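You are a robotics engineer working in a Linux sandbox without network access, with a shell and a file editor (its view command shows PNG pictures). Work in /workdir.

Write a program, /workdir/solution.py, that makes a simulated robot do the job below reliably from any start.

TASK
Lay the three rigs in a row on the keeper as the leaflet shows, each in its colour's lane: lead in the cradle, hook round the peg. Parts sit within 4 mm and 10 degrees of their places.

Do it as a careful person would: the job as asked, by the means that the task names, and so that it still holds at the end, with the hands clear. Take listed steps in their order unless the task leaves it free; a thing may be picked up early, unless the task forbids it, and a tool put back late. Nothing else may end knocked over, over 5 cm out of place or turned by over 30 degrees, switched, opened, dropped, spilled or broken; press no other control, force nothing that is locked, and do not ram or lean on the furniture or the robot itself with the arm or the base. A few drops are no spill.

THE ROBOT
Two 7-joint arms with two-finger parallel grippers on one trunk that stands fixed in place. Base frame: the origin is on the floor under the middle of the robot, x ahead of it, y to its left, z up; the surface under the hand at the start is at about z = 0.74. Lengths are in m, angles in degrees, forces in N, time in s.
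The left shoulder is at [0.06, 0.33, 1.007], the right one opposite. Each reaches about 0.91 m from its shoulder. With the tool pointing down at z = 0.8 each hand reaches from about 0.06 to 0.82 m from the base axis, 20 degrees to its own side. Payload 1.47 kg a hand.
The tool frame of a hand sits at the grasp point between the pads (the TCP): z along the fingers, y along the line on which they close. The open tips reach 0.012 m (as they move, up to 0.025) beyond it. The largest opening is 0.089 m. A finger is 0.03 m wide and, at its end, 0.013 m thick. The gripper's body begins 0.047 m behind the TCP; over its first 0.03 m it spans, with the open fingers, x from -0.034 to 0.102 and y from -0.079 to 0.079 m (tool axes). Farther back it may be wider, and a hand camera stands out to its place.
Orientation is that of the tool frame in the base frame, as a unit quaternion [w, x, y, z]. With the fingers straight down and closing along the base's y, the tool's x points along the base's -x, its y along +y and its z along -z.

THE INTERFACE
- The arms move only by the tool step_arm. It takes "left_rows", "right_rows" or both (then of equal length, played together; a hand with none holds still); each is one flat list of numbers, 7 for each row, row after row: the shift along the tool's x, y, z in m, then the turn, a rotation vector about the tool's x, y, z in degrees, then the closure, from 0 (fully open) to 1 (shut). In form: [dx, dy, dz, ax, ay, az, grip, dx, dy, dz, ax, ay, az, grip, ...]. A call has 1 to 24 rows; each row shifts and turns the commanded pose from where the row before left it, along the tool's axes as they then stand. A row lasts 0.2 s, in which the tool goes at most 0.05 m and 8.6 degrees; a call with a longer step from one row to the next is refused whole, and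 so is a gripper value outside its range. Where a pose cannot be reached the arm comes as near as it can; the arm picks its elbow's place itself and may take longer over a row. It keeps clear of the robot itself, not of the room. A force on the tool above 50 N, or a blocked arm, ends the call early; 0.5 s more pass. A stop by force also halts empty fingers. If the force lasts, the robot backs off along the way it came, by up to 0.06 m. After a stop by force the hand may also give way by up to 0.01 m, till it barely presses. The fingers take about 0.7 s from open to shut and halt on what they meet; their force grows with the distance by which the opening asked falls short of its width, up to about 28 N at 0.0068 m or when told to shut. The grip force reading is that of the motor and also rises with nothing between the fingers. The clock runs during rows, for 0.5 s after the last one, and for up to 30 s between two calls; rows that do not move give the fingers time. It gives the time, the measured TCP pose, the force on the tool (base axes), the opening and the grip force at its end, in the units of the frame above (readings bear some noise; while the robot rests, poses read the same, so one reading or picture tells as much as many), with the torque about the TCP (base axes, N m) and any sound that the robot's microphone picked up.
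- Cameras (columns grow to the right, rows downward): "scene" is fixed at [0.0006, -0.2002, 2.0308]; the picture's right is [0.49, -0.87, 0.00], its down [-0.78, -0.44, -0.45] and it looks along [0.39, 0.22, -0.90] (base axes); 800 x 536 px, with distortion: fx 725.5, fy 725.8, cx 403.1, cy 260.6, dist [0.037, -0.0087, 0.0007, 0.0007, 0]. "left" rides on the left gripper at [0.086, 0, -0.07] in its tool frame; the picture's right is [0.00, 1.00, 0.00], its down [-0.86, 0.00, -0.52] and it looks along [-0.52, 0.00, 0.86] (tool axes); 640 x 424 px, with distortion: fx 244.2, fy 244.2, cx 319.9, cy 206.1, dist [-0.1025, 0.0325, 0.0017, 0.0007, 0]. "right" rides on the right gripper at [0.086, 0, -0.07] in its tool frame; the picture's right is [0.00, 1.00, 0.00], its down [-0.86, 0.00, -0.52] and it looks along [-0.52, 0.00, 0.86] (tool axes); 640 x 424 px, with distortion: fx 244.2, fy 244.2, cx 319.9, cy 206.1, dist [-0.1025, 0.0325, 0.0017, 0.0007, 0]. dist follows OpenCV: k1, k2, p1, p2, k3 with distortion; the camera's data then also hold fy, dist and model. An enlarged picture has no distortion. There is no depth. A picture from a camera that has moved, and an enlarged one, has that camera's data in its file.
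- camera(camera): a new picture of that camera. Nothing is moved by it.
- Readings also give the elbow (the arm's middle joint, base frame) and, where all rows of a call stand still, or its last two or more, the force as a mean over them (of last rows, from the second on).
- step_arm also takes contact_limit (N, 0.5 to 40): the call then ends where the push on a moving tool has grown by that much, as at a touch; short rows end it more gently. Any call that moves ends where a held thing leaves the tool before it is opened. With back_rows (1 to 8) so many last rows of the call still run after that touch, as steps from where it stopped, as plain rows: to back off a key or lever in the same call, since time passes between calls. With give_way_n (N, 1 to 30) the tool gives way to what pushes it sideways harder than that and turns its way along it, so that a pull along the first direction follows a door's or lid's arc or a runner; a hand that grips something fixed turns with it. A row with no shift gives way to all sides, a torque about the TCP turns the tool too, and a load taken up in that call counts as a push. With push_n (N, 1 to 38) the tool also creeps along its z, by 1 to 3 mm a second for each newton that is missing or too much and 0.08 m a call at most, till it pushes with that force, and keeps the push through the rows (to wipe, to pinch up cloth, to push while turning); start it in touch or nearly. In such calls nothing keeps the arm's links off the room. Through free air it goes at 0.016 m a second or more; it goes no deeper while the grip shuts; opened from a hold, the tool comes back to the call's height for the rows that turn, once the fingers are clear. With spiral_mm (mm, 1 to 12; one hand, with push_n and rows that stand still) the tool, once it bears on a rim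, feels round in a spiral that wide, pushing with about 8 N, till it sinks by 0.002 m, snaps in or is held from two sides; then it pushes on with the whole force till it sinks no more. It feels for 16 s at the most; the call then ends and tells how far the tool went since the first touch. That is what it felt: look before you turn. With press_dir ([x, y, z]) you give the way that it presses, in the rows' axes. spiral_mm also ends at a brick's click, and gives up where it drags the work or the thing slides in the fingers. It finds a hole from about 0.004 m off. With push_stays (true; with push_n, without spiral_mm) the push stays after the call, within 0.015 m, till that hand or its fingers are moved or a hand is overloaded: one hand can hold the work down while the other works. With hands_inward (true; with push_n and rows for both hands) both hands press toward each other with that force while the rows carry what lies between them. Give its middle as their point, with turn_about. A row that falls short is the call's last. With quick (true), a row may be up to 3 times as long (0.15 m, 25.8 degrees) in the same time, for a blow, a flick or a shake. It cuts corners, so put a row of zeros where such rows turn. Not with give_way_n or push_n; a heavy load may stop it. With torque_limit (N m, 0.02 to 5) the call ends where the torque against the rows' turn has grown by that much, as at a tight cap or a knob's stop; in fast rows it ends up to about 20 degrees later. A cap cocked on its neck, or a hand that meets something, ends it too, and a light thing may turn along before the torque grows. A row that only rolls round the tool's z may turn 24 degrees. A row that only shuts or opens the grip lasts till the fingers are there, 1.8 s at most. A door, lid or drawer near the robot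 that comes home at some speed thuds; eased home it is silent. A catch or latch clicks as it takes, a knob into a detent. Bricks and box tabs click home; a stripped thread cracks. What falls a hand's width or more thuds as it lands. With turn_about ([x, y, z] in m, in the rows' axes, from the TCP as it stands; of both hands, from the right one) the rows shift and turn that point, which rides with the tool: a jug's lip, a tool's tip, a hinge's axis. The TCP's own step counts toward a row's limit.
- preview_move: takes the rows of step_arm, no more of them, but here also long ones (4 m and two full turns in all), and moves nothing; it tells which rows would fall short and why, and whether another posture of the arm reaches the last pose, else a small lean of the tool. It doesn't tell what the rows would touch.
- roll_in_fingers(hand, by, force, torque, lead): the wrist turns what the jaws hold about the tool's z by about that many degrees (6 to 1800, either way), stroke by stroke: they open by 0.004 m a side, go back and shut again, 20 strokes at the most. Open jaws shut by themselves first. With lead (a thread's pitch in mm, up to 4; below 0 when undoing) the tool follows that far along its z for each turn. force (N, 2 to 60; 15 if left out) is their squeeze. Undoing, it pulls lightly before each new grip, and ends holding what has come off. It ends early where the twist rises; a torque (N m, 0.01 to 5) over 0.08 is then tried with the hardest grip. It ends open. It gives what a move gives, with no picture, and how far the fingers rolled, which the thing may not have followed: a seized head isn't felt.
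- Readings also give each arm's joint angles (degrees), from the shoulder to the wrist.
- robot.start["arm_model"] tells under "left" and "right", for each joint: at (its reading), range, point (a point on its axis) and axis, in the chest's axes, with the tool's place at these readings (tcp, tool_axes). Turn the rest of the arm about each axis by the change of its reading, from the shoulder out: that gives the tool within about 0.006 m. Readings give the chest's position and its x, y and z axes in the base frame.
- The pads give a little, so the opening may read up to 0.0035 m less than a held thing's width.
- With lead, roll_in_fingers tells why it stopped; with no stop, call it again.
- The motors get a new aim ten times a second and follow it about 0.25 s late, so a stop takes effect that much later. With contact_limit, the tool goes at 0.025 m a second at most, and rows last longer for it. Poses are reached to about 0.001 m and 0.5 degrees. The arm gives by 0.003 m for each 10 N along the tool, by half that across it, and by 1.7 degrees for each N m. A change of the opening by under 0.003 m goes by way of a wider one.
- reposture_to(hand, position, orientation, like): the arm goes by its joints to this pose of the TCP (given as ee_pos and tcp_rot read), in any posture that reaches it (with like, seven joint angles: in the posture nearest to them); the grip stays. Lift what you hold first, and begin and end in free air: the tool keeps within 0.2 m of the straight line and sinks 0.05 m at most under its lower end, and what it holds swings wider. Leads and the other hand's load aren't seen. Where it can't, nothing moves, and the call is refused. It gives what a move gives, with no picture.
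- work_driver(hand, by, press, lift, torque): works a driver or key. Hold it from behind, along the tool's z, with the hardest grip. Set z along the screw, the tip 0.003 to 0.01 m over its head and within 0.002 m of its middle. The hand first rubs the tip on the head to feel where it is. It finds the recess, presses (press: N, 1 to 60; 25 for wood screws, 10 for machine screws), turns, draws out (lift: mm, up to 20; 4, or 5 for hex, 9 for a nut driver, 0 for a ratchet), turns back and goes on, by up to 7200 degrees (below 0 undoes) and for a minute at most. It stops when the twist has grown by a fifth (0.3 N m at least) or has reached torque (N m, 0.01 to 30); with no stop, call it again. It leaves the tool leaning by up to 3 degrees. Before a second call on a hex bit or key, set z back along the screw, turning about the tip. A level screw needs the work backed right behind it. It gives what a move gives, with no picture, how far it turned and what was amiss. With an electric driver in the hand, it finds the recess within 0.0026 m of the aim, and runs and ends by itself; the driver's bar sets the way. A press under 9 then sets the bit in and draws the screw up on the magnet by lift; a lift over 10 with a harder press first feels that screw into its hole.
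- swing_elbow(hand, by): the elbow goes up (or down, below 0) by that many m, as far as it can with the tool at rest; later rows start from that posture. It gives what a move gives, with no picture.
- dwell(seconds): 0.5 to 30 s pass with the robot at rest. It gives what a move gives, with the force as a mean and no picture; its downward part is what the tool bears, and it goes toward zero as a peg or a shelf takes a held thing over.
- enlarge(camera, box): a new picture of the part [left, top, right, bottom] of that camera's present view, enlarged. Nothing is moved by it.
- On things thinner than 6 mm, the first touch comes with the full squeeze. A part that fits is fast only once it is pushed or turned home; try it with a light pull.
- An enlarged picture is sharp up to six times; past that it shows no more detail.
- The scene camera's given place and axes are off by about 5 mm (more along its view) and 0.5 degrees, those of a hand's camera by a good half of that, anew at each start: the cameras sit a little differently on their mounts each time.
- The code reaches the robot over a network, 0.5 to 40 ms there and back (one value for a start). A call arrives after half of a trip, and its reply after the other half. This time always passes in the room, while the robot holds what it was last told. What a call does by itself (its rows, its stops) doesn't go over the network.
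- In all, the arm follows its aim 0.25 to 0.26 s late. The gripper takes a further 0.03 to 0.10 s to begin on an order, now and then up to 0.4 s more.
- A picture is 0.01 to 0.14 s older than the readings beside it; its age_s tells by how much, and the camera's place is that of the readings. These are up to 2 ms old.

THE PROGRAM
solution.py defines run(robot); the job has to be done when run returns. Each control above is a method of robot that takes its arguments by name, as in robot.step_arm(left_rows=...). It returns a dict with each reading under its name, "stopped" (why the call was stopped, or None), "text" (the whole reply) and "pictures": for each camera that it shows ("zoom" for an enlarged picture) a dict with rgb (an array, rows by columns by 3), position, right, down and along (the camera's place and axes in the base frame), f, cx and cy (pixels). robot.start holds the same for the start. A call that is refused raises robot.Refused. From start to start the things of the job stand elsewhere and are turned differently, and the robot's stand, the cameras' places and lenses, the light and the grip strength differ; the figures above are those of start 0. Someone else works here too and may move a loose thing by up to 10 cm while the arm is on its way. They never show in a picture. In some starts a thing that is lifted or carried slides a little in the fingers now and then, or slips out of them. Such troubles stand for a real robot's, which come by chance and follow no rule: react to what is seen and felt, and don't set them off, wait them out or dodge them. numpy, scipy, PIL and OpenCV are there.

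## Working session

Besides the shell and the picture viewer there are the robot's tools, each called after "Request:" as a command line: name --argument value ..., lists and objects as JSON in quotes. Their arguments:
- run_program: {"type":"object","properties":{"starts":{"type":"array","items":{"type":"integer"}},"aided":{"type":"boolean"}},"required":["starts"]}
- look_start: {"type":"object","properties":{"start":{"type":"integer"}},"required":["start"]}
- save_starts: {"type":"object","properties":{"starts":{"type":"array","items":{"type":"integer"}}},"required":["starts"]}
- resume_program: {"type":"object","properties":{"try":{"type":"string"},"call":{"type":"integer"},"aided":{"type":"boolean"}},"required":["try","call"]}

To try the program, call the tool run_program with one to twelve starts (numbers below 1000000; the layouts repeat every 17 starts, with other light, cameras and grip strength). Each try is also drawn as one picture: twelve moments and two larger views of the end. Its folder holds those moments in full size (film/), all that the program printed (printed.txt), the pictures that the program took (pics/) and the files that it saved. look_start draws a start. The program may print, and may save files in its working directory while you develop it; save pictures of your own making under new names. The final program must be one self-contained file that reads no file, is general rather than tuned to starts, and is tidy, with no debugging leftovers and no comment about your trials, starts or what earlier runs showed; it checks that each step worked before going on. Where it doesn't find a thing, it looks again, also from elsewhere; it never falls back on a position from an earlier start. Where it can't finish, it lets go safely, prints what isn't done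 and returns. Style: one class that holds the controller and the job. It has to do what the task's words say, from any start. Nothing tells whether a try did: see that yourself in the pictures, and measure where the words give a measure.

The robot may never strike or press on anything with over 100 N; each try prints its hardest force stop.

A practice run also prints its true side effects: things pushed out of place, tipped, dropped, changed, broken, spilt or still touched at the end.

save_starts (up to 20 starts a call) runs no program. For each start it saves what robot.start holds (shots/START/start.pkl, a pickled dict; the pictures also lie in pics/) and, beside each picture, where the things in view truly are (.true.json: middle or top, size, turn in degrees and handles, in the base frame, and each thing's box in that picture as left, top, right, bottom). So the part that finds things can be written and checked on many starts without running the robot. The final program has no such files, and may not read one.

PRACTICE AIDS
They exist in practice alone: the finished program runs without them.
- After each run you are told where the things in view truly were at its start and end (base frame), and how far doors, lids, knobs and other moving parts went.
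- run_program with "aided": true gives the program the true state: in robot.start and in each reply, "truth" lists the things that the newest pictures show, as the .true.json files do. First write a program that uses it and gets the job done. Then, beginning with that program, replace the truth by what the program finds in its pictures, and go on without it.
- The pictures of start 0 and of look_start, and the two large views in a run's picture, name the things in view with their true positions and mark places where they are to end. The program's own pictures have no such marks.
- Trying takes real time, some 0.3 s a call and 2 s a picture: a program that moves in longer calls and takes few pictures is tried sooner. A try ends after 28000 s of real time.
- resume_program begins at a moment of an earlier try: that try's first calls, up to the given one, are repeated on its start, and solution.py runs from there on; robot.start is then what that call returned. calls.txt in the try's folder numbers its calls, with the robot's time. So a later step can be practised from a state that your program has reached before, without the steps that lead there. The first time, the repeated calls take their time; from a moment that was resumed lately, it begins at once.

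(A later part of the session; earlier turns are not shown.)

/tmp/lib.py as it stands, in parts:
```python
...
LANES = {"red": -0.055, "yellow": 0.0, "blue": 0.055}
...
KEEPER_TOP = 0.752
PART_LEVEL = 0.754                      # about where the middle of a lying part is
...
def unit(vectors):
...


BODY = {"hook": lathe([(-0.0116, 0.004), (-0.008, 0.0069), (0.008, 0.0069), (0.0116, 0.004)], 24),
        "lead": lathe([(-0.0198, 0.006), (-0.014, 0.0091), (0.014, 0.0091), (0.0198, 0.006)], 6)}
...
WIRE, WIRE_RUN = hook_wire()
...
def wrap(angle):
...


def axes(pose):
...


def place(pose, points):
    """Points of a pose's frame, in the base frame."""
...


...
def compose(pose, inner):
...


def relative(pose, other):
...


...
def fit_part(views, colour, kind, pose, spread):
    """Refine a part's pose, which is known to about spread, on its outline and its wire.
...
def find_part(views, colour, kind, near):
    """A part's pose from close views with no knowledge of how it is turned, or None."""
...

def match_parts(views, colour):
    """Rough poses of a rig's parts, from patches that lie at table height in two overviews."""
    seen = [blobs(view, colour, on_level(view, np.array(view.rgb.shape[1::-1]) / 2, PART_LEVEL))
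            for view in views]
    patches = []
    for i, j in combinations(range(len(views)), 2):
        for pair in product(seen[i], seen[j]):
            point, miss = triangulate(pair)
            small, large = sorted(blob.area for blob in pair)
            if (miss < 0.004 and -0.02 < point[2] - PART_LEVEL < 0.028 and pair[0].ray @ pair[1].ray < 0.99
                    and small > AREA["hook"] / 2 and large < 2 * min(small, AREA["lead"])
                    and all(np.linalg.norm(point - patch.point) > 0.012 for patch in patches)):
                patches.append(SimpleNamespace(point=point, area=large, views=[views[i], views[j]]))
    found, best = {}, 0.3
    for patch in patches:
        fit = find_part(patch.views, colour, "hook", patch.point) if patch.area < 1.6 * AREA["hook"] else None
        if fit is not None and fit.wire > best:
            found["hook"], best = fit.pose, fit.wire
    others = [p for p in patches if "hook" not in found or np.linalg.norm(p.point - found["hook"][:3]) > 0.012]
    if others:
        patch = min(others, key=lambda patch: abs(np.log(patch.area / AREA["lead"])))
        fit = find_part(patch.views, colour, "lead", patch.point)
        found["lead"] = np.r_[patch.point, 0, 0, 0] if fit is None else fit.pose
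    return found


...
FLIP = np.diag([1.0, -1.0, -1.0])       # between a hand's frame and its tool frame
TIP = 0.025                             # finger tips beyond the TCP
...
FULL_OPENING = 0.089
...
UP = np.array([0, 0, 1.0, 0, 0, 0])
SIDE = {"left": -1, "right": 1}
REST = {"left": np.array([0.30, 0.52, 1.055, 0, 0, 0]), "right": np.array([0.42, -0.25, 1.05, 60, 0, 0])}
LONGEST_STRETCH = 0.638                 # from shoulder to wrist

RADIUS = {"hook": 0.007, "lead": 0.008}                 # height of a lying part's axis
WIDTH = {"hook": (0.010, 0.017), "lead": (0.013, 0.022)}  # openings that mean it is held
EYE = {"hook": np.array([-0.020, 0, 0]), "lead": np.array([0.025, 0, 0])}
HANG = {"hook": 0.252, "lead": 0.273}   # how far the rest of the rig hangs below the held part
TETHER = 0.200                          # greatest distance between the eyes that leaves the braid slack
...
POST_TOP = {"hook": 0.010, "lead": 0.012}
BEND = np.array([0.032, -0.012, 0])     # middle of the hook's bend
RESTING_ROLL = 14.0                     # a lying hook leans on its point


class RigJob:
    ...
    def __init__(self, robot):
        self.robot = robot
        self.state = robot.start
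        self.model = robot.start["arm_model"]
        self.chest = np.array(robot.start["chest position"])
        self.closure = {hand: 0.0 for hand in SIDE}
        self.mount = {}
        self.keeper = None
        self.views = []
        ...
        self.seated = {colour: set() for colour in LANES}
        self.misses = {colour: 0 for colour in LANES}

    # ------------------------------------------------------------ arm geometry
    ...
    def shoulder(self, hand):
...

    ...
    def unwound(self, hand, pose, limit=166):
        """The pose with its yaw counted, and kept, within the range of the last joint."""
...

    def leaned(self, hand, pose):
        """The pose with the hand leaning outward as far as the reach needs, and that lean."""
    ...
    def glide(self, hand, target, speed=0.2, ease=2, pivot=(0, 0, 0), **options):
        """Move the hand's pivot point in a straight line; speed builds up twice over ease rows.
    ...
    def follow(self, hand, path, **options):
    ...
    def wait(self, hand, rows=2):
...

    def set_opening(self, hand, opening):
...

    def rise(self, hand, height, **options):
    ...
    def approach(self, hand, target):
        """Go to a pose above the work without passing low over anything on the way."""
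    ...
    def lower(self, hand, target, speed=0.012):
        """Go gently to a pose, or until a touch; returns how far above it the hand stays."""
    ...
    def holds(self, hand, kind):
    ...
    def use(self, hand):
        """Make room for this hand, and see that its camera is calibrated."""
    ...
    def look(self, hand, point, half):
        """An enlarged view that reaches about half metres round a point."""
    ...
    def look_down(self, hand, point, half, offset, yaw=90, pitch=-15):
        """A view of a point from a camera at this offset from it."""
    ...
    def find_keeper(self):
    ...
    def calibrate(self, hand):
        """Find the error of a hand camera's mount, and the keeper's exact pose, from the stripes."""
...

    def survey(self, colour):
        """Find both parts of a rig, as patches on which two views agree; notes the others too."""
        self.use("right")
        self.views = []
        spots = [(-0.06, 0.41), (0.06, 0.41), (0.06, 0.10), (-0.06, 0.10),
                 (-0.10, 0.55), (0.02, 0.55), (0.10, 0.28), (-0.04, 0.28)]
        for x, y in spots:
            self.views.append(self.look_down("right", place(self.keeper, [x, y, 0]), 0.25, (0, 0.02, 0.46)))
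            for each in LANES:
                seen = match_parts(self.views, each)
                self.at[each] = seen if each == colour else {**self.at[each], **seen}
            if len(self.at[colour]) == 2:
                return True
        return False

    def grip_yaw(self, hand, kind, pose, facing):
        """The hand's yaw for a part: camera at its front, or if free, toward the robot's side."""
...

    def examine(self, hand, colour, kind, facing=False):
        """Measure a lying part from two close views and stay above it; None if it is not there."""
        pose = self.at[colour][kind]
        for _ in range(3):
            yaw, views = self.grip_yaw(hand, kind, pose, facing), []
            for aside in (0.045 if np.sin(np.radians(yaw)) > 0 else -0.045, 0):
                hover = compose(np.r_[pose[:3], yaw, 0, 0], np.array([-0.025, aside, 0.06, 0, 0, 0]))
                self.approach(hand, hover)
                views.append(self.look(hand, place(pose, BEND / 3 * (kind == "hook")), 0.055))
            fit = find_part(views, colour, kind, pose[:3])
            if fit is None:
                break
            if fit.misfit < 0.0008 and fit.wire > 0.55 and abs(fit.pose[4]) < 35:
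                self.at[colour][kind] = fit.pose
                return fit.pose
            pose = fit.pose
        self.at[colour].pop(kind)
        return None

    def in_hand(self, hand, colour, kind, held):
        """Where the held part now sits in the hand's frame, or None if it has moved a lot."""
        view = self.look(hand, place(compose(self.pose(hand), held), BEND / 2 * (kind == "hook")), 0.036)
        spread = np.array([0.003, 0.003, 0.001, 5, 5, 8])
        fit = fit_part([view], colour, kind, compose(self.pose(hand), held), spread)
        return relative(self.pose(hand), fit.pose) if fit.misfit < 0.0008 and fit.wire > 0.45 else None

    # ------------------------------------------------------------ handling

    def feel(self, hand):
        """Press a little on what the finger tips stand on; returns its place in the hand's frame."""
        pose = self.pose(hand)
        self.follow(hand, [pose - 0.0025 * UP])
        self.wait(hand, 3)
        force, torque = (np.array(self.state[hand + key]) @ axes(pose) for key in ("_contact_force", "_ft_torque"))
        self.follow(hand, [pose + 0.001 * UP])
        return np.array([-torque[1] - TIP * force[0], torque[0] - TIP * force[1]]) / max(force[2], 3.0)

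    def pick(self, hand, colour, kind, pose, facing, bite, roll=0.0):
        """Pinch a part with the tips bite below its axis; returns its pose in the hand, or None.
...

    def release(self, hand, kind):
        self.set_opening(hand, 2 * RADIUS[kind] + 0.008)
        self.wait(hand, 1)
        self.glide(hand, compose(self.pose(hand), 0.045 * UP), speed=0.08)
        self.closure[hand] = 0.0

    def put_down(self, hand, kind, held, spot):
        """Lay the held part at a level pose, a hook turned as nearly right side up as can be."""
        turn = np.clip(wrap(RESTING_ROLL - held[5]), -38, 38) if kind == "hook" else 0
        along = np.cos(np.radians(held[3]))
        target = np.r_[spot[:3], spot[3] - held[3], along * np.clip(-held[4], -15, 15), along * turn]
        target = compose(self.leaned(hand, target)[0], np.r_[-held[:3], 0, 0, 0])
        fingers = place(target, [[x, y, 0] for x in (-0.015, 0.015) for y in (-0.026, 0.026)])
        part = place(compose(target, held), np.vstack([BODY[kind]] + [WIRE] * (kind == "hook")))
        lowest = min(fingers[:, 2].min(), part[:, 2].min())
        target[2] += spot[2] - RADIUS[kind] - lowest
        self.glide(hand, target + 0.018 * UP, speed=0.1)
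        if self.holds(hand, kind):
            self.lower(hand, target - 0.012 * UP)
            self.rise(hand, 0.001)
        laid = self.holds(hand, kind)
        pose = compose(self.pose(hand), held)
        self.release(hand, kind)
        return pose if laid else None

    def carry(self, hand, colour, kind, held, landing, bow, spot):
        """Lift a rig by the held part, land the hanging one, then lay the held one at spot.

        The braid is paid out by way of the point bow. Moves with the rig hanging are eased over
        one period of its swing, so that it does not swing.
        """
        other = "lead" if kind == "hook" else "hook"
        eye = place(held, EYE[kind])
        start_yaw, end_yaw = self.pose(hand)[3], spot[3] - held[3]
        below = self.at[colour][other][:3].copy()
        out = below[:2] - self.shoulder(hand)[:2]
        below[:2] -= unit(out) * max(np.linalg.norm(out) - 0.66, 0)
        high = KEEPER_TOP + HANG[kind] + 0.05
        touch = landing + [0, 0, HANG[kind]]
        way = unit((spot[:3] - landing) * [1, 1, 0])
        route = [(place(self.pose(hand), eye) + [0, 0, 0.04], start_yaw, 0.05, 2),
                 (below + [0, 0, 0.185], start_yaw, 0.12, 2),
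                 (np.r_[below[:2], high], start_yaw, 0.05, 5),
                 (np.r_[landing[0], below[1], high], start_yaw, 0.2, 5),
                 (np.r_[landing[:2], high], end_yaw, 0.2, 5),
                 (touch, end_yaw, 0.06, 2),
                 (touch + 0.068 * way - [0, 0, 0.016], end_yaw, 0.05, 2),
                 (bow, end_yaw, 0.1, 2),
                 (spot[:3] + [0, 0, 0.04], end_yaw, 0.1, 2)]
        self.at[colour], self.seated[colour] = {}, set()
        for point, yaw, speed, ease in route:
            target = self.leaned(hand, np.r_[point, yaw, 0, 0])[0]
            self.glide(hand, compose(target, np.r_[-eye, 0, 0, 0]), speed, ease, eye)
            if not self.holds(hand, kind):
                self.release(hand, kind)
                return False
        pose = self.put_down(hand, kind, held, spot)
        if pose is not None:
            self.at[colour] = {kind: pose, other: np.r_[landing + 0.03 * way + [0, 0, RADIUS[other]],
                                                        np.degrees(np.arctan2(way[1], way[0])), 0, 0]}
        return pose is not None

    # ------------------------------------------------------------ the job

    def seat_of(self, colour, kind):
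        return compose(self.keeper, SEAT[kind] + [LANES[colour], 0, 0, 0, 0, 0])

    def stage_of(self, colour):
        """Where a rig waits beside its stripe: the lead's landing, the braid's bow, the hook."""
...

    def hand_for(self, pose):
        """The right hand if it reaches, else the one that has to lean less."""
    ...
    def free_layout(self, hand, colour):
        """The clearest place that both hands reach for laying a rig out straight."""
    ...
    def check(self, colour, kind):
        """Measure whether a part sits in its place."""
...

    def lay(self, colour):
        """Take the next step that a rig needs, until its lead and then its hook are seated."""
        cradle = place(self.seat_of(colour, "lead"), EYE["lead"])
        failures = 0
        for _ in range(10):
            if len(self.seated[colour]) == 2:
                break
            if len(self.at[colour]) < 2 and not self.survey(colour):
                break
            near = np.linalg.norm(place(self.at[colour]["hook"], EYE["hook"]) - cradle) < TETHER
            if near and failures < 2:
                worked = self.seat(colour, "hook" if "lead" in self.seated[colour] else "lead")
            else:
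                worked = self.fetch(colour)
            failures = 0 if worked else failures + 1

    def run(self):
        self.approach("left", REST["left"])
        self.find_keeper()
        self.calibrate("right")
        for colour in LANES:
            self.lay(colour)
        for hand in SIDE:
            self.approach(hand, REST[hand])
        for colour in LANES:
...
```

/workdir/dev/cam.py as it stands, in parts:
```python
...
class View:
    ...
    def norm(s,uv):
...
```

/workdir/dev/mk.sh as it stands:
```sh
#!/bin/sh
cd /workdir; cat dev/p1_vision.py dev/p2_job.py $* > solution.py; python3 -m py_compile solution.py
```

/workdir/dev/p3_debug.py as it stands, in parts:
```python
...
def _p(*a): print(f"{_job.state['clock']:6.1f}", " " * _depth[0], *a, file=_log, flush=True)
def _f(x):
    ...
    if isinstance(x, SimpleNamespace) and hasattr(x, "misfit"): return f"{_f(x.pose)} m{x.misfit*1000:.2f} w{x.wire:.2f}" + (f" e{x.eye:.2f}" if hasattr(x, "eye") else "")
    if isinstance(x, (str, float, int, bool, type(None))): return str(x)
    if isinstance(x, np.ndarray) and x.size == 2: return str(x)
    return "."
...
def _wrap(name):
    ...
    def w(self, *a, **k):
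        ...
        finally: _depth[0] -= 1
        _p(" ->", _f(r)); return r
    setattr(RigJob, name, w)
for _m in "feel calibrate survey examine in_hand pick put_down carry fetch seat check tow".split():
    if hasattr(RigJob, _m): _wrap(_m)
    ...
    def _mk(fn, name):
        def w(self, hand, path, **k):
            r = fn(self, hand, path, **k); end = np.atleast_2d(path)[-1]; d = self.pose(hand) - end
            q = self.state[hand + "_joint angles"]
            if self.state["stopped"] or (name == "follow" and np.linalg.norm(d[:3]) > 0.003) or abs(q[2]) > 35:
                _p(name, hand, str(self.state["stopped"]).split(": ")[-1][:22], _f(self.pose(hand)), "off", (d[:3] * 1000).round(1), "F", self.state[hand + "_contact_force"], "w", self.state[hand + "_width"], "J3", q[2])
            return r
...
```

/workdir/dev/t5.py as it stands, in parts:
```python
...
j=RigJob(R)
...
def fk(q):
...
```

View /tmp/m2.png

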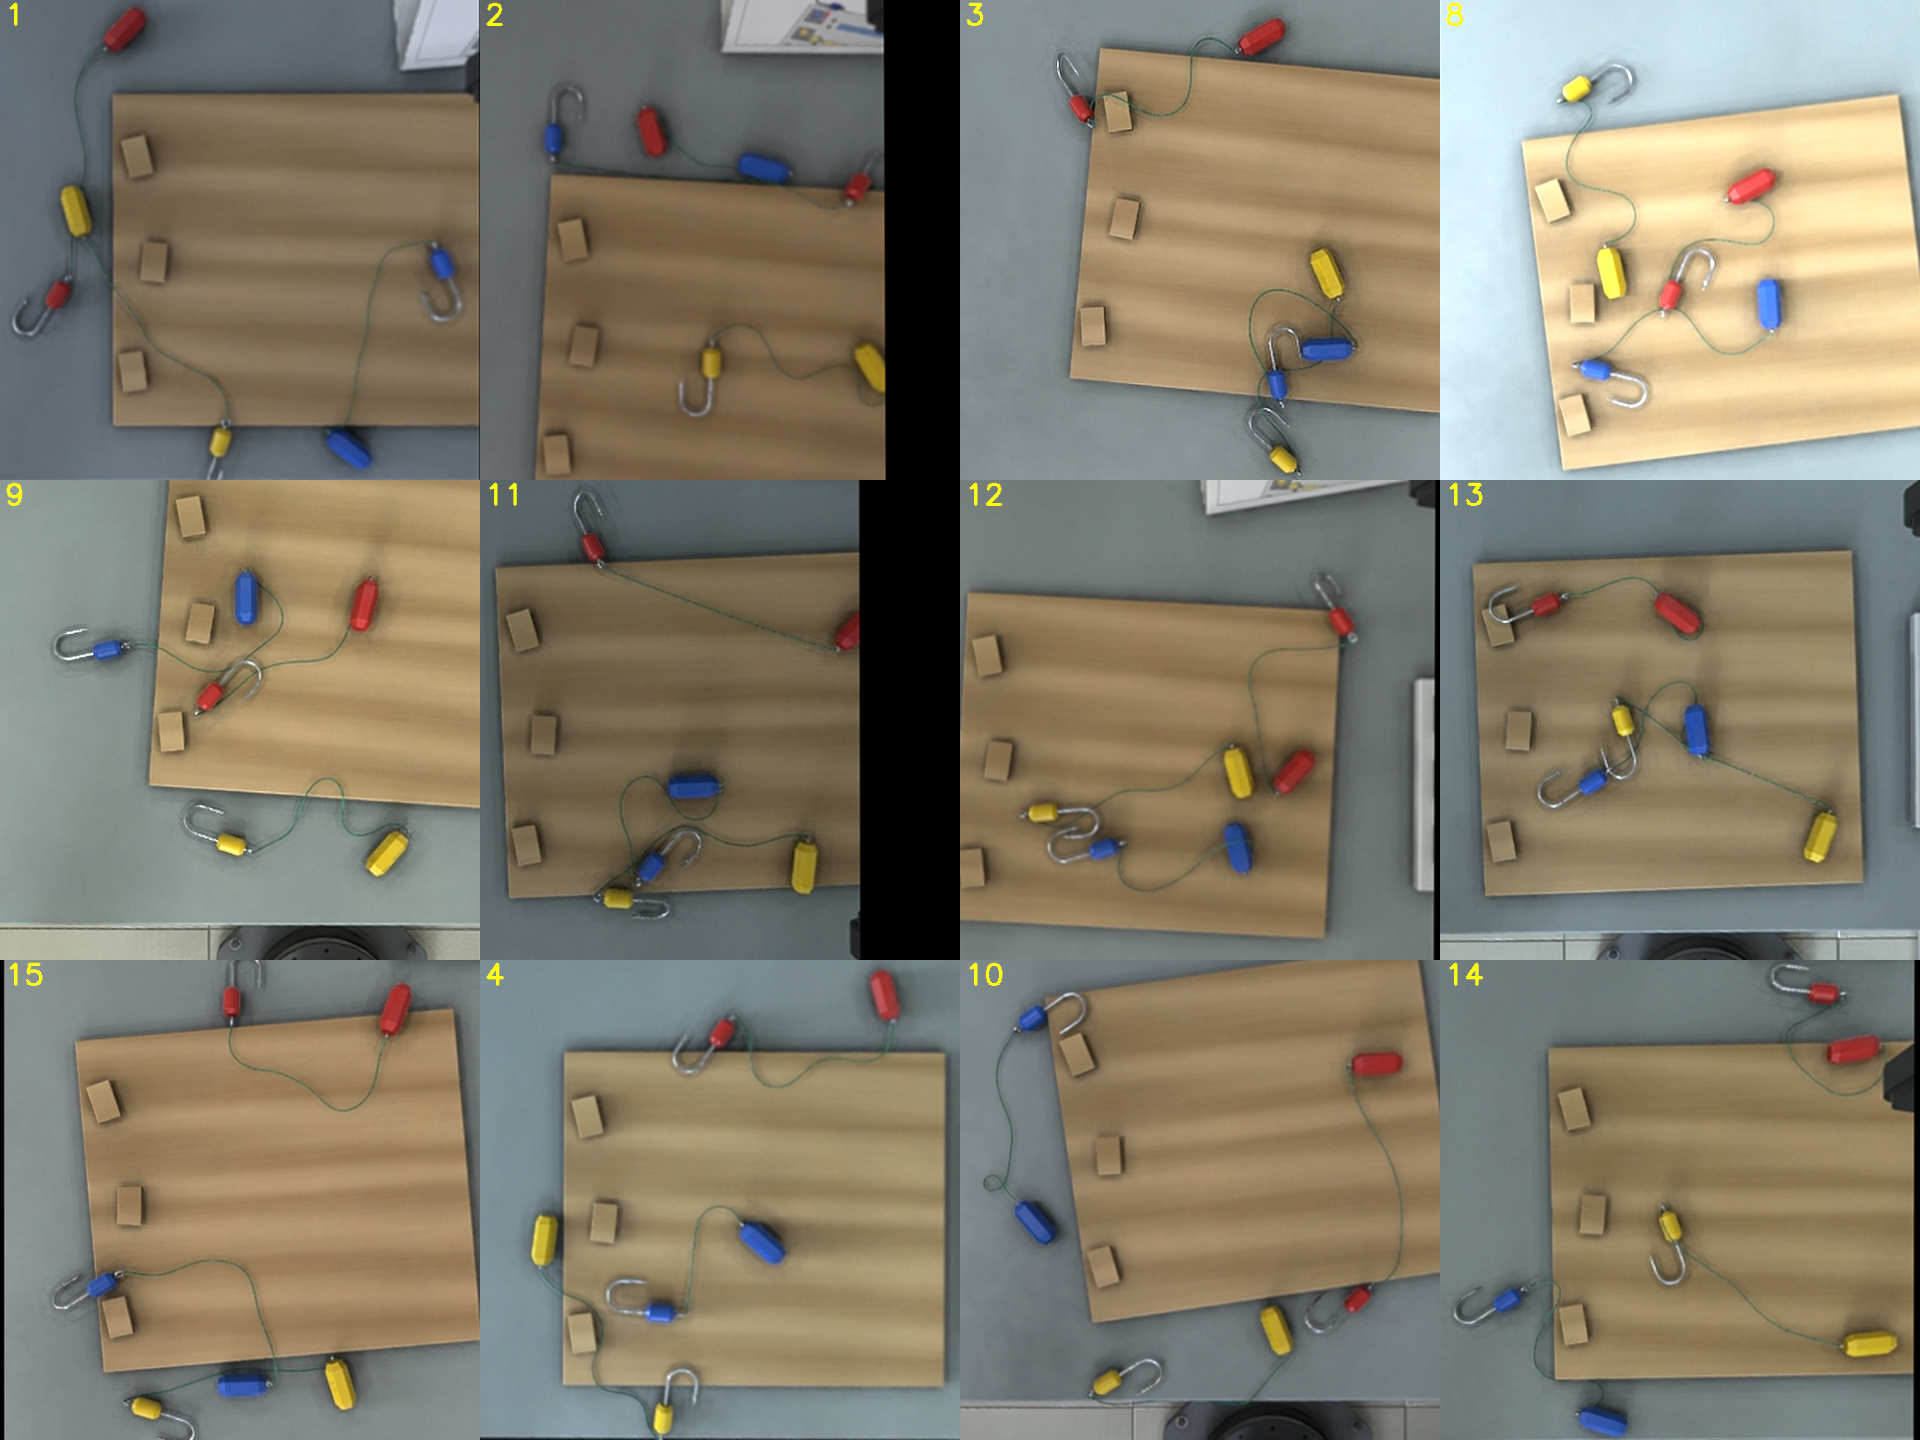

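```bash
cd /workdir; cp dev/p2_job.py dev/p2_old.py; python3 - <<'E'
import re
s=open('dev/p2_job.py').read()
def sub(name,new):
    global s
    m=re.search(r'    def '+name+r'\(self.*?(?=\n    def |\n    # -----|\n\ndef )',s,re.S)
    assert m,name
    s=s[:m.start()]+new.strip('\n')+'\n'+s[m.end():]
s=s.replace('''LONGEST_STRETCH = 0.638                 # from shoulder to wrist
''','''LONGEST_STRETCH = 0.638                 # from shoulder to wrist
ELBOW_HOUSING = 0.10                    # from the elbow joint, along its axis
ELBOW_ROOM = 0.05                       # how far outside the right shoulder that housing should stay
''')
s=s.replace('''        self.misses = {colour: 0 for colour in LANES}
''','')
sub('posture','''
    def posture(self, hand, pose, swivel):
        """Joint angles for a pose with the third joint at swivel, and the elbow housing's place."""
        model = self.model[hand]
        points, joint_axes = np.array(model["point"]) + self.chest, unit(np.array(model["axis"]))
        tool = self.chest + model["tcp"] + np.r_[np.zeros((1, 3)), 0.1 * np.array(model["tool_axes"])]
        goal = place(pose, [0, 0, TIP] + np.r_[np.zeros((1, 3)), 0.1 * FLIP])

        def moved(marks, free, joints):
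            change = np.insert(free, 2, swivel) - model["at"]
            turns = Rotation.from_rotvec(joint_axes * change[:, None], degrees=True).as_matrix()
            for joint in reversed(range(joints)):
                marks = points[joint] + (marks - points[joint]) @ turns[joint].T
            return marks

        heading = self.heading(hand, pose)
        guess = [SIDE[hand] * heading - swivel, 10, 110, 0, 60, SIDE[hand] * wrap(heading - pose[3])]
        free = least_squares(lambda free: (moved(tool, free, 7) - goal).ravel(), guess, x_scale=50, max_nfev=40).x
        return np.insert(free, 2, swivel), moved(points[3] - ELBOW_HOUSING * joint_axes[3], free, 3)

    def swivel_for(self, hand, poses):
        """The third joint's angle that keeps the right elbow off the wall beside it at these poses."""
        def drawback(swivel):
            outermost = min(self.posture(hand, pose, swivel)[1][1] for pose in poses)
            return max(self.shoulder(hand)[1] - outermost, ELBOW_ROOM) + 0.0005 * abs(swivel)

        return min((0, 15, 30, -15, -30), key=drawback) if hand == "right" else 0
''')
sub('travel','''
    def travel(self, hand, target, swivel=None):
        """Go through free air by the joints, which also sets the elbow's lean."""
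        target = self.unwound(hand, self.leaned(hand, target)[0])
        joints, _ = self.posture(hand, target, self.swivel_for(hand, [target]) if swivel is None else swivel)
        x, y, z, w = Rotation.from_matrix(axes(target) @ FLIP).as_quat().tolist()
        try:
            self.state = self.robot.reposture_to(hand=hand, position=place(target, [0, 0, TIP]).tolist(),
                                                 orientation=[w, x, y, z], like=joints.tolist())
        except self.robot.Refused:
            return self.glide(hand, target)
        return not self.state["stopped"]

    def turn_to(self, hand, yaw):
        """Turn the hand on the spot by its last joint alone."""
        pose = self.pose(hand)
        if abs(wrap(yaw - pose[3])) > 35:
            self.travel(hand, np.r_[pose[:3], yaw, pose[4:]], self.state[hand + "_joint angles"][2])
''')
sub('survey','''
    def survey(self, colour):
        """Search for the parts of a rig whose place is not known."""
        self.use("right")
        self.views = []
        spots = [(-0.06, 0.41), (0.06, 0.41), (0.06, 0.10), (-0.03, 0.10),
                 (-0.10, 0.55), (0.02, 0.55), (0.10, 0.28), (-0.04, 0.28)]
        for x, y in spots:
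            self.views.append(self.look_down("right", place(self.keeper, [x, y, 0]), 0.25, (0, 0.02, 0.46)))
            found = match_parts(self.views, colour, self.at[colour])
            if len(found) == 2:
                break
        self.at[colour] = found
''')
sub('examine','''
    def examine(self, hand, colour, kind, facing=False):
        """Measure a lying part from close by and stay above it; None if it is not there."""
        pose = self.at[colour].pop(kind)
        for _ in range(2):
            yaw, views = self.grip_yaw(hand, kind, pose, facing), []
            for aside in (0.045 if np.sin(np.radians(yaw)) > 0 else -0.045, 0):
                hover = compose(np.r_[pose[:3], yaw, 0, 0], np.array([-0.025, aside, 0.06, 0, 0, 0]))
                self.approach(hand, hover)
                views.append(self.look(hand, place(pose, BEND / 3 * (kind == "hook")), 0.055))
            # A part that moves between the views fits the last one only.
            fits = (find_part(some, colour, kind, pose[:3]) for some in (views, views[1:]))
            for fit in filter(None, fits):
                if fit.misfit < 0.0007 and fit.wire > 0.55 and abs(fit.pose[4]) < 35:
                    self.at[colour][kind] = fit.pose
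                    return fit.pose
                pose = np.r_[fit.pose[:2], pose[2], fit.pose[3:]]
        return None
''')
sub('feel','''
    def feel(self, hand):
        """Press a little on what a finger stands on; returns its offset along the hand's y."""
        pose = self.pose(hand)
        self.follow(hand, [pose - 0.0025 * UP])
        self.wait(hand, 3)
        force, torque = (np.array(self.state[hand + key]) @ axes(pose) for key in ("_contact_force", "_ft_torque"))
        self.follow(hand, [pose])
        return (torque[0] - TIP * force[1]) / max(force[2], 3.0)
''')
sub('pick','''
    def pick(self, hand, kind, pose, facing, bite, roll, attempt):
        """Pinch a part with the tips bite below its axis, or as deep as they get.

        Later attempts open less and grip elsewhere along the part, to get past its neighbours.
        Returns the part's pose in the hand, or None, and the side on which a finger met something.
        """
        gap, shift = ((0.014, 0), (0.008, -0.006), (0.008, 0.005))[attempt % 3]
        yaw = self.grip_yaw(hand, kind, pose, facing)
        along = np.sign(np.cos(np.radians(yaw - pose[3])))
        grip = np.r_[place(pose, [shift, 0, 0]), yaw, along * np.clip(pose[4], -12, 12) / 2, roll]
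        grip = compose(self.leaned(hand, grip)[0], -bite * UP)
        self.closure[hand] = 1 - (DIAMETER[kind] + gap) / FULL_OPENING
        self.turn_to(hand, yaw)
        reached, side = -np.inf, 0
        if self.glide(hand, compose(grip, 0.02 * UP), speed=0.12):
            reached = bite - self.lower(hand, grip)
        if reached > -0.005:
            if reached < 0.001:
                side = np.sign(self.feel(hand))
            if reached < bite - 0.001:
                self.follow(hand, [self.pose(hand) + 0.0006 * UP])
            self.set_opening(hand, 0)
            self.wait(hand)
        if not self.holds(hand, kind):
            self.release(hand, kind)
            return None, 0
        held = relative(self.pose(hand), pose)
        return np.r_[held[0], 0, held[2], 0 if along > 0 else 180, held[4:]], side
''')
sub('release','''
    def release(self, hand, kind):
        self.set_opening(hand, DIAMETER[kind] + 0.007)
        self.wait(hand, 1)
        self.glide(hand, compose(self.pose(hand), 0.045 * UP), speed=0.08)
        self.closure[hand] = 0.0

    def nudge(self, hand, kind, held, side):
        """Move a part that is held by its top away from what is beside it; returns its new pose."""
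        start = self.pose(hand)
        self.follow(hand, [start + 0.003 * UP])
        aside = place(np.r_[start[:4], 0, 0], [0, -0.022 * side, 0.003])
        self.glide(hand, np.r_[aside, start[3:]], speed=0.025, ease=1, contact_limit=5)
        self.lower(hand, self.pose(hand) - 0.008 * UP)
        pose = compose(self.pose(hand), held)
        self.release(hand, kind)
        return pose

    def roll_over(self, hand, pose):
        """Turn a hook's other side up by rolling its bead under the finger tips; returns its pose."""
        way = unit(axes(pose)[:, 1] * [1, 1, 0])
        yaw = min(pose[3] + 90, pose[3] - 90, key=lambda yaw: abs(wrap(yaw - self.heading(hand, pose))))
        start = np.r_[place(pose, [-0.002, 0, 0]) - 0.007 * way + [0, 0, RADIUS["hook"]], yaw, 0, 0]
        self.closure[hand] = 1.0
        self.turn_to(hand, yaw)
        self.glide(hand, start + 0.014 * UP, speed=0.1)
        if self.lower(hand, start - 0.004 * UP) < 0.008:
            self.glide(hand, self.pose(hand) + np.r_[0.031 * way, 0, 0, 0], speed=0.015, ease=1, push_n=3)
        self.rise(hand, 0.045, speed=0.08)
        self.closure[hand] = 0.0
        return np.r_[pose[:3] + 0.02 * way, pose[3], 0, 180 - pose[5]]
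''')
sub('put_down','''
    def put_down(self, hand, kind, held, spot):
        """Lay the held part at a level pose; a hook is tilted toward its resting roll."""
        turn = np.clip(wrap(spot[5] - held[5]), -30, 30) if kind == "hook" else 0
        along = np.cos(np.radians(held[3]))
        target = np.r_[spot[:3], spot[3] - held[3], along * np.clip(-held[4], -15, 15), along * turn]
        target = compose(self.leaned(hand, target)[0], np.r_[-held[:3], 0, 0, 0])
        fingers = place(target, [[x, y, 0] for x in (-0.015, 0.015) for y in (-0.026, 0.026)])
        part = place(compose(target, held), np.vstack([BODY[kind]] + [WIRE] * (kind == "hook")))
        lowest = min(fingers[:, 2].min(), part[:, 2].min())
        target[2] += spot[2] - RADIUS[kind] - lowest
        self.glide(hand, target + 0.018 * UP, speed=0.1)
        if self.holds(hand, kind):
            self.lower(hand, target - 0.012 * UP)
            self.rise(hand, 0.001)
        laid = self.holds(hand, kind)
        pose = compose(self.pose(hand), held)
        self.release(hand, kind)
        return pose if laid else None
''')
sub('carry','''
    def carry(self, hand, colour, kind, held, landing, bow, spot):
        """Lift a rig by the held part, land and topple the hanging one, then lay the held one at spot.

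        The braid is paid out by way of the point bow. Moves with the rig hanging are eased over
        one period of its swing, so that it does not swing.
        """
        eye, yaw = place(held, EYE[kind]), spot[3] - held[3]
        start = place(self.pose(hand), eye)
        below = self.at[colour].get(OTHER[kind], start)[:3].copy()
        out = below[:2] - self.shoulder(hand)[:2]
        below[:2] -= unit(out) * max(np.linalg.norm(out) - 0.64, 0)
        high = KEEPER_TOP + HANG[kind] + 0.05
        touch = landing + [0, 0, HANG[kind]]
        way = unit((spot[:3] - landing) * [1, 1, 0])
        lift = [(start + [0, 0, 0.04], 0.05, 2), (below + [0, 0, 0.185], 0.12, 2)]
        route = [(np.r_[below[:2], high], 0.05, 5),
                 (np.r_[landing[0], below[1], high], 0.2, 5),
                 (np.r_[landing[:2], high], 0.2, 5),
                 (touch, 0.06, 2),
                 (touch + 0.12 * way - [0, 0, 0.026], 0.06, 2),
                 (bow, 0.1, 2),
                 (spot[:3] + [0, 0, 0.04], 0.1, 2)]

        def hand_pose(point, yaw):
            return compose(self.leaned(hand, np.r_[point, yaw, 0, 0])[0], np.r_[-eye, 0, 0, 0])

        def go(legs, yaw):
            return all(self.holds(hand, kind) and self.glide(hand, hand_pose(point, yaw), speed, ease, eye)
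                       for point, speed, ease in legs)

        self.at[colour], self.seated[colour] = {}, set()
        ahead = [hand_pose(point, yaw) for point in (route[2][0] + [0, 0.15, 0], route[2][0], spot[:3])]
        if not (go(lift, self.pose(hand)[3])
                and self.travel(hand, hand_pose(lift[-1][0], yaw), self.swivel_for(hand, ahead))
                and go(route, yaw)):
            self.abandon(hand, kind)
            return False
        pose = self.put_down(hand, kind, held, spot)
        if pose is None:
            return False
        heading = np.degrees(np.arctan2(way[1], way[0])) + 180 * (kind == "lead")
        self.at[colour] = {kind: pose, OTHER[kind]: np.r_[landing + 0.035 * way + [0, 0, 0.007], heading, 0, 0]}
        return True

    def abandon(self, hand, kind):
        """Set down whatever the hand still holds, right below it."""
        if self.holds(hand, kind):
            pose = self.pose(hand)
            self.glide(hand, np.r_[pose[:2], min(pose[2], PART_LEVEL + 0.04), pose[3:]], speed=0.08)
            self.lower(hand, np.r_[pose[:2], PART_LEVEL - 0.015, pose[3:]], speed=0.02)
        self.release(hand, kind)
''')
sub('stage_of','''
    def stage_of(self, colour, kind, flipped):
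        """Where a rig waits beside its stripe: the landing, the braid's bow and the held part."""
        x = LANES[colour] + 0.024
        if kind == "lead":
            landing, bow, spot = [x, 0.07, 0], [x + 0.075, -0.03, 0.10], [x, -0.05, RADIUS[kind], 90, 0, 0]
        else:
            landing, bow, spot = [x, -0.075, 0], [x + 0.075, 0.02, 0.10], [x, 0.035, RADIUS[kind], 118, 0, 0]
            spot[5] = 180 - RESTING_ROLL if flipped else RESTING_ROLL
        return place(self.keeper, landing), place(self.keeper, bow), compose(self.keeper, np.array(spot))
''')
sub('fetch','''
    def fetch(self, colour, kind, attempt):
        """Bring a rig by one part to its lane, or with the left hand to within the right one's reach."""
        hand = self.hand_for(self.at[colour][kind])
        self.use(hand)
        pose = self.examine(hand, colour, kind)
        if pose is None:
            return False
        held, side = self.pick(hand, kind, pose, False, 0.004, 0, attempt)
        if held is None:
            return False
        if side:
            self.at[colour][kind] = self.nudge(hand, kind, held, side)
            return False
        flipped = abs(wrap(held[5] - RESTING_ROLL)) > 105
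        if hand == "right":
            landing, bow, spot = self.stage_of(colour, kind, flipped)
        else:
            landing, bow, spot = self.free_layout(hand, colour)
            spot = np.r_[spot, self.heading(hand, np.r_[spot, 0, 0, 0]) + 90 + held[3], 0,
                         180 - RESTING_ROLL if flipped else RESTING_ROLL]
        return self.carry(hand, colour, kind, held, landing, bow, spot)
''')
sub('seat','''
    def seat(self, colour, kind, attempt):
        """Take a part that lies near its lane and set it into its place."""
        self.use("right")
        pose = self.examine("right", colour, kind, facing=True)
        if pose is None:
            return False
        if kind == "hook" and abs(wrap(pose[5])) > 60:
            self.at[colour][kind] = self.roll_over("right", pose)
            return False
        seat = self.seat_of(colour, kind)
        bite, roll = (0.002, 7) if kind == "hook" else (0.003, 0)
        held, _ = self.pick("right", kind, pose, True, bite, roll, attempt)
        if held is None:
            return False
        del self.at[colour][kind]

        def hand_pose():
            """With the tips on the posts; a hook's bend dips over the peg."""
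            hand = np.r_[seat[:3], seat[3] - held[3], 0, 0]
            point, goal = np.zeros(3), seat[:3]
            if kind == "hook":
                hand[4:] = np.clip(6 - held[4], -5, 12), np.clip(2 - held[5], -8, 8)
                point, goal = BEND, place(seat, BEND)
            hand[:2] += (goal - place(compose(hand, held), point))[:2]
            hand[2] = self.keeper[2] + POST_TOP[kind]
            return hand

        self.rise("right", 0.03, speed=0.06)
        self.turn_to("right", seat[3])
        self.glide("right", hand_pose() + 0.025 * UP, speed=0.1)
        self.glide("right", hand_pose() + 0.014 * UP, speed=0.05)
        if self.holds("right", kind):
            held = self.in_hand("right", colour, kind, held)
            self.glide("right", hand_pose() + 0.014 * UP, speed=0.05)
            self.lower("right", hand_pose() - 0.001 * UP, speed=0.008)
        laid = self.holds("right", kind)
        self.release("right", kind)
        return laid and self.check(colour, kind)
''')
sub('in_hand','''
    def in_hand(self, hand, colour, kind, held):
        """Where the held part now sits in the hand's frame."""
        pose = compose(self.pose(hand), held)
        view = self.look(hand, place(pose, BEND / 2 * (kind == "hook")), 0.036)
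        for loose in (1, 3):
            fit = fit_part([view], colour, kind, pose, np.array([0.003, 0.003, 0.001, 5, 5, 8]) * loose)
            if fit.misfit < 0.0008 and fit.wire > 0.45:
                return relative(self.pose(hand), fit.pose)
            pose = fit.pose
        return held
''')
sub('lay','''
    def lay(self, colour):
        """Take the next step that a rig needs, until its lead and then its hook are seated."""
        cradle = place(self.seat_of(colour, "lead"), EYE["lead"])
        failures = 0
        for _ in range(MOST_STEPS):
            if len(self.seated[colour]) == 2:
                break
            if len(self.at[colour]) < 2:
                self.survey(colour)
            at = self.at[colour]
            due = "hook" if "lead" in self.seated[colour] else "lead"
            ready = len(at) == 2 and np.linalg.norm(place(at["hook"], EYE["hook"]) - cradle) < TETHER
            if ready and failures < (4 if due == "hook" else 2):
                worked = self.seat(colour, due, failures)
            elif at:
                handle = "hook" if failures % 7 < 4 else "lead"
                worked = self.fetch(colour, handle if handle in at else OTHER[handle], failures)
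            elif failures > 2:
                break
            else:
                worked = False
            failures = 0 if worked else failures + 1
''')
sub('run','''
    def work(self):
        self.approach("left", REST["left"])
        self.find_keeper()
        self.calibrate("right")
        for _ in range(3):
            for colour in LANES:
                self.lay(colour)
            if all([self.check(colour, kind) for colour in LANES for kind in ("lead", "hook")]):
                break

    def run(self):
        try:
            self.work()
        except (RuntimeError, self.robot.Refused) as error:
            print(f"Stopped: {error}")
        for hand, kind in product(SIDE, BODY):
            if self.holds(hand, kind):
                self.abandon(hand, kind)
        for hand in SIDE:
            self.approach(hand, REST[hand])
        for colour in LANES:
            for kind in ("lead", "hook"):
                if kind not in self.seated[colour]:
                    print(f"Not done: the {colour} {kind} is not in its place.")
''')
s=s.replace('''RADIUS = {"hook": 0.007''','''OTHER = {"hook": "lead", "lead": "hook"}
DIAMETER = {"hook": 0.014, "lead": 0.018}
RADIUS = {"hook": 0.007''')
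s=s.replace('''RESTING_ROLL = 14.0                     # a lying hook leans on its point
''','''RESTING_ROLL = 14.0                     # a lying hook leans on its point
MOST_STEPS = 24                         # for one rig
''')
open('dev/p2_job.py','w').write(s)

v=open('dev/p1_vision.py').read()
v=v.replace('''def match_parts(views, colour):
    """Rough poses of a rig's parts, from patches that lie at table height in two overviews."""''','''def match_parts(views, colour, known):
    """Add rough poses of a rig's missing parts, from patches at table height in two overviews."""''')
v=v.replace('''                    and all(np.linalg.norm(point - patch.point) > 0.012 for patch in patches)):''','''                    and all(np.linalg.norm(point - patch.point) > 0.012 for patch in patches)
                    and all(np.linalg.norm(point - pose[:3]) > 0.02 for pose in known.values())):''')
v=v.replace('''    found, best = {}, 0.3
    for patch in patches:
        fit =''','''    found, best = dict(known), 0.3
    for patch in [] if "hook" in known else patches:
        fit =''')
v=v.replace('''    if others:
''','''    if others and "lead" not in known:
''')
open('dev/p1_vision.py','w').write(v)

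d=open('dev/p3_debug.py').read()
d=d.replace('"feel calibrate survey examine in_hand pick put_down carry fetch seat check tow"','"feel calibrate survey examine in_hand pick put_down carry fetch seat check nudge roll_over abandon"')
d=d.replace('''    if isinstance(x, (str,''','''    if isinstance(x, tuple): return " ".join(_f(y) for y in x)
    if isinstance(x, (str,''')
d=d.replace('''or abs(q[2]) > 35:''','''or abs(q[2]) > 50 or (hand == "right" and self.state["right_elbow"][1] < -0.345):''')
d=d.replace('''"J3", q[2])''','''"J3", q[2], "el", self.state[hand + "_elbow"][1])''')
d=d.replace('def w(self, hand, path, **k):\n            r = fn(self, hand, path, **k)','def w(self, hand, path, *a, **k):\n            r = fn(self, hand, path, *a, **k)')
d=d.replace('''        _p(" ->", _f(r)); return r''','''        _p(" ->", _f(r) if name != "survey" else {k: _f(v) for k, v in self.at[a[0]].items()}); return r''')
open('dev/p3_debug.py','w').write(d)
E
cat > dev/p4_red.py <<'E'
CAP = 400
def TEST(j):
    j.approach("left", REST["left"]); j.find_keeper(); j.calibrate("right")
    j.lay("red")
E
cat dev/p1_vision.py dev/p2_job.py > /tmp/lib.py; python3 - <<'E'
import sys,time; sys.path.insert(0,'/workdir/dev')
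from t5 import *
for p in ([.3,-.4,.76,90,0,0],[.32,-.345,1.05,90,0,0],[.32,-.15,1.05,90,0,0],[.32,-.245,.82,90,0,0],[.3,.1,1.05,90,0,0],[.25,.2,.76,90,0,0],[.55,-.4,.76,90,0,0],[.47,-.35,1.05,118,0,0],[.47,-.25,.76,118,0,0],[.42,-.4,.76,90,0,0],[.355,-.28,.93,0,-21,0],[.35,-.28,.9,-90,-26,0],[.35,-.35,.86,-90,-3,0],[.6,-.5,.76,90,0,0]):
    p=np.array(p,float); t=time.process_time(); s=j.swivel_for('right',[p]); t=time.process_time()-t
    print(p,s,j.posture('right',p,s)[0].round(0),np.array([j.posture('right',p,k)[1][1] for k in (-30,-15,0,15,30)]),round(t,2))
print(j.posture('left',np.array([.5,.3,.76,90,0,0]),0), j.posture('left',REST['left'],0))
E
```

```text
[ 0.3  -0.4   0.76 90.    0.    0.  ] 30 [ -39.  -22.   30.  172.   23.   29. -121.] [-0.456 -0.433 -0.411 -0.388 -0.362] 0.03
[ 0.32  -0.345  1.05  90.     0.     0.   ] 15 [ -27.  -45.   15.  135.   11.   89. -106.] [-0.584 -0.499 -0.421 -0.335 -0.217] 0.04
[ 0.32 -0.15  1.05 90.    0.    0.  ] 30 [ -8. -38.  30. 127.  18.  87. -75.] [-0.535 -0.507 -0.474 -0.434 -0.374] 0.04
[ 0.32  -0.245  0.82  90.     0.     0.   ] 30 [ -9. -32.  30. 165.  22.  46. -88.] [-0.521 -0.487 -0.454 -0.419 -0.379] 0.04
[ 0.3   0.1   1.05 90.    0.    0.  ] 0 [ 61.   3.   0.  96.  -0.  81. -29.] [-0.319 -0.32  -0.321 -0.322 -0.323] 0.04
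[ 0.25  0.2   0.76 90.    0.    0.  ] 0 [ 70.  31.   0. 106.  -0.  43. -20.] [-0.151 -0.165 -0.178 -0.19  -0.203] 0.03
[ 0.55 -0.4   0.76 90.    0.    0.  ] -30 [  21.   24.  -30.  122.   19.   38. -112.] [-0.393 -0.424 -0.451 -0.476 -0.504] 0.04
[  0.47  -0.35   1.05 118.     0.     0.  ] 30 [ -38.  -16.   30.  113.    8.   81. -128.] [-0.47  -0.448 -0.429 -0.409 -0.386] 0.04
[  0.47  -0.25   0.76 118.     0.     0.  ] -30 [  42.   11.  -30.  140.   11.   31. -115.] [-0.379 -0.395 -0.409 -0.422 -0.438] 0.04
[ 0.42 -0.4   0.76 90.    0.    0.  ] 0 [ -11.    2.    0.  150.   -0.   28. -101.] [-0.434 -0.437 -0.44  -0.442 -0.445] 0.04
[  0.355  -0.28    0.93    0.    -21.      0.   ] 30 [-18. -63.  30. 166.  32.  54. -13.] [-0.598 -0.536 -0.474 -0.406 -0.32 ] 0.03
[  0.35  -0.28   0.9  -90.   -26.     0.  ] 30 [ -4. -26.  30. 148. -12.  66. 119.] [-0.498 -0.472 -0.447 -0.421 -0.388] 0.03
[  0.35  -0.35   0.86 -90.    -3.     0.  ] 15 [-16. -31.  15. 159.   6.  51.  83.] [-0.508 -0.466 -0.427 -0.386 -0.338] 0.03
[ 0.6  -0.5   0.76 90.    0.    0.  ] -30 [   9.   36.  -30.  104.   24.   46. -123.] [-0.415 -0.452 -0.485 -0.516 -0.547] 0.02
(array([  3.904,  13.01 ,   0.   , 134.856,   0.002,  32.142,  93.911]), array([0.17 , 0.222, 1.281])) (array([-38.369, -33.524,   0.   , 128.649,   0.008,  84.883, -38.362]), array([0.03 , 0.178, 1.28 ]))
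```

```bash
cd /workdir; python3 - <<'E'
import sys,time; sys.path.insert(0,'/workdir/dev')
from t5 import *
for p in ([.3,-.4,.79,90,0,0],[.32,-.3,.79,90,0,0],[.42,-.35,.79,90,0,0],[.5,-.35,.79,90,0,0],[.6,-.35,.79,90,0,0],[.45,.1,.94,90,0,0],[.55,.1,.94,90,0,0],[.3,0,.94,90,0,0]):
    p=np.array(p,float)
    for a,b in ((0,30),(-30,30)):
        qa,qb=j.posture('right',p,a)[0],j.posture('right',p,b)[0]
        _,_,t,T=fk((qa+qb)/2); print(p[:3],a,b,((t+TIP*T[:,2]-p[:3])*1000).round(0),end='   ')
    print()
E
```

```text
[ 0.3  -0.4   0.79] 0 30 [ 1. -0.  4.]   [ 0.3  -0.4   0.79] -30 30 [ 5. -1. 14.]   
[ 0.32 -0.3   0.79] 0 30 [1. 0. 4.]   [ 0.32 -0.3   0.79] -30 30 [ 5.  1. 14.]   
[ 0.42 -0.35  0.79] 0 30 [1. 0. 1.]   [ 0.42 -0.35  0.79] -30 30 [ 2. -0.  4.]   
[ 0.5  -0.35  0.79] 0 30 [-2. -0. -3.]   [ 0.5  -0.35  0.79] -30 30 [ -6.   0. -10.]   
[ 0.6  -0.35  0.79] 0 30 [-5.  1. -8.]   [ 0.6  -0.35  0.79] -30 30 [-19.   1. -31.]   
[0.45 0.1  0.94] 0 30 [-2. -1. -7.]   [0.45 0.1  0.94] -30 30 [ -5.  -5. -26.]   
[0.55 0.1  0.94] 0 30 [-3. -1. -9.]   [0.55 0.1  0.94] -30 30 [ -9.  -8. -34.]   
[0.3  0.   0.94] 0 30 [-0.  0.  4.]   [0.3  0.   0.94] -30 30 [ 0.  0. 13.]   
```

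```bash
cd /workdir; cat > dev/ed.py <<'E'
import re
class Ed:
    def __init__(s,f='/workdir/dev/p2_job.py'): s.f=f; s.s=open(f).read()
    def sub(s,name,new):
        m=re.search(r'    def '+name+r'\(self.*?(?=\n    def |\n    # -----|\n\ndef )',s.s,re.S) or re.search(r'^def '+name+r'\(.*?(?=\n\n\n|\Z)',s.s,re.S|re.M)
        assert m,name
        s.s=s.s[:m.start()]+new.strip('\n')+('\n' if m.group().startswith('    ') else '')+s.s[m.end():]; s.save()
    def rep(s,a,b):
        assert s.s.count(a)==1,(s.s.count(a),a); s.s=s.s.replace(a,b); s.save()
    def save(s): open(s.f,'w').write(s.s)
E
python3 - <<'E'
import sys; sys.path.insert(0,'/workdir/dev')
from ed import Ed
e=Ed()
e.sub('approach','''
    def approach(self, hand, target):
        """Go to a pose above the work without passing low over anything on the way."""
        target = self.leaned(hand, target)[0]
        start, end = self.unwound(hand, self.pose(hand), 180), self.unwound(hand, target)
        swivel = self.swivel_for(hand, [target, target + [0, -0.09, -0.05, 0, 0, 0]])
        if (np.linalg.norm(end[:2] - start[:2]) < 0.12 and abs(end[3] - start[3]) < 35
                and abs(swivel - self.swivel(hand)) < 20):
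            if start[2] < end[2] - 0.02:
                self.rise(hand, end[2] - start[2])
            return self.glide(hand, target)
        clear = PART_LEVEL + 0.13
        if start[2] < clear - 0.01:
            self.rise(hand, clear - start[2])
        if not self.travel(hand, np.r_[target[:2], max(target[2], clear), target[3:]], swivel):
            return False
        return target[2] >= clear or self.glide(hand, target)
''')
e.rep('def travel(self, hand, target, swivel=None):','def travel(self, hand, target, swivel):')
e.rep('self.posture(hand, target, self.swivel_for(hand, [target]) if swivel is None else swivel)','self.posture(hand, target, swivel)')
e.rep('self.state[hand + "_joint angles"][2])','self.swivel(hand))')
e.rep('''    def swivel_for(self''','''    def swivel(self, hand):
        return self.state[hand + "_joint angles"][2]

    def swivel_for(self''')
E
dev/mk.sh dev/p3_debug.py dev/p4_red.py
```

```text
(no output)
```

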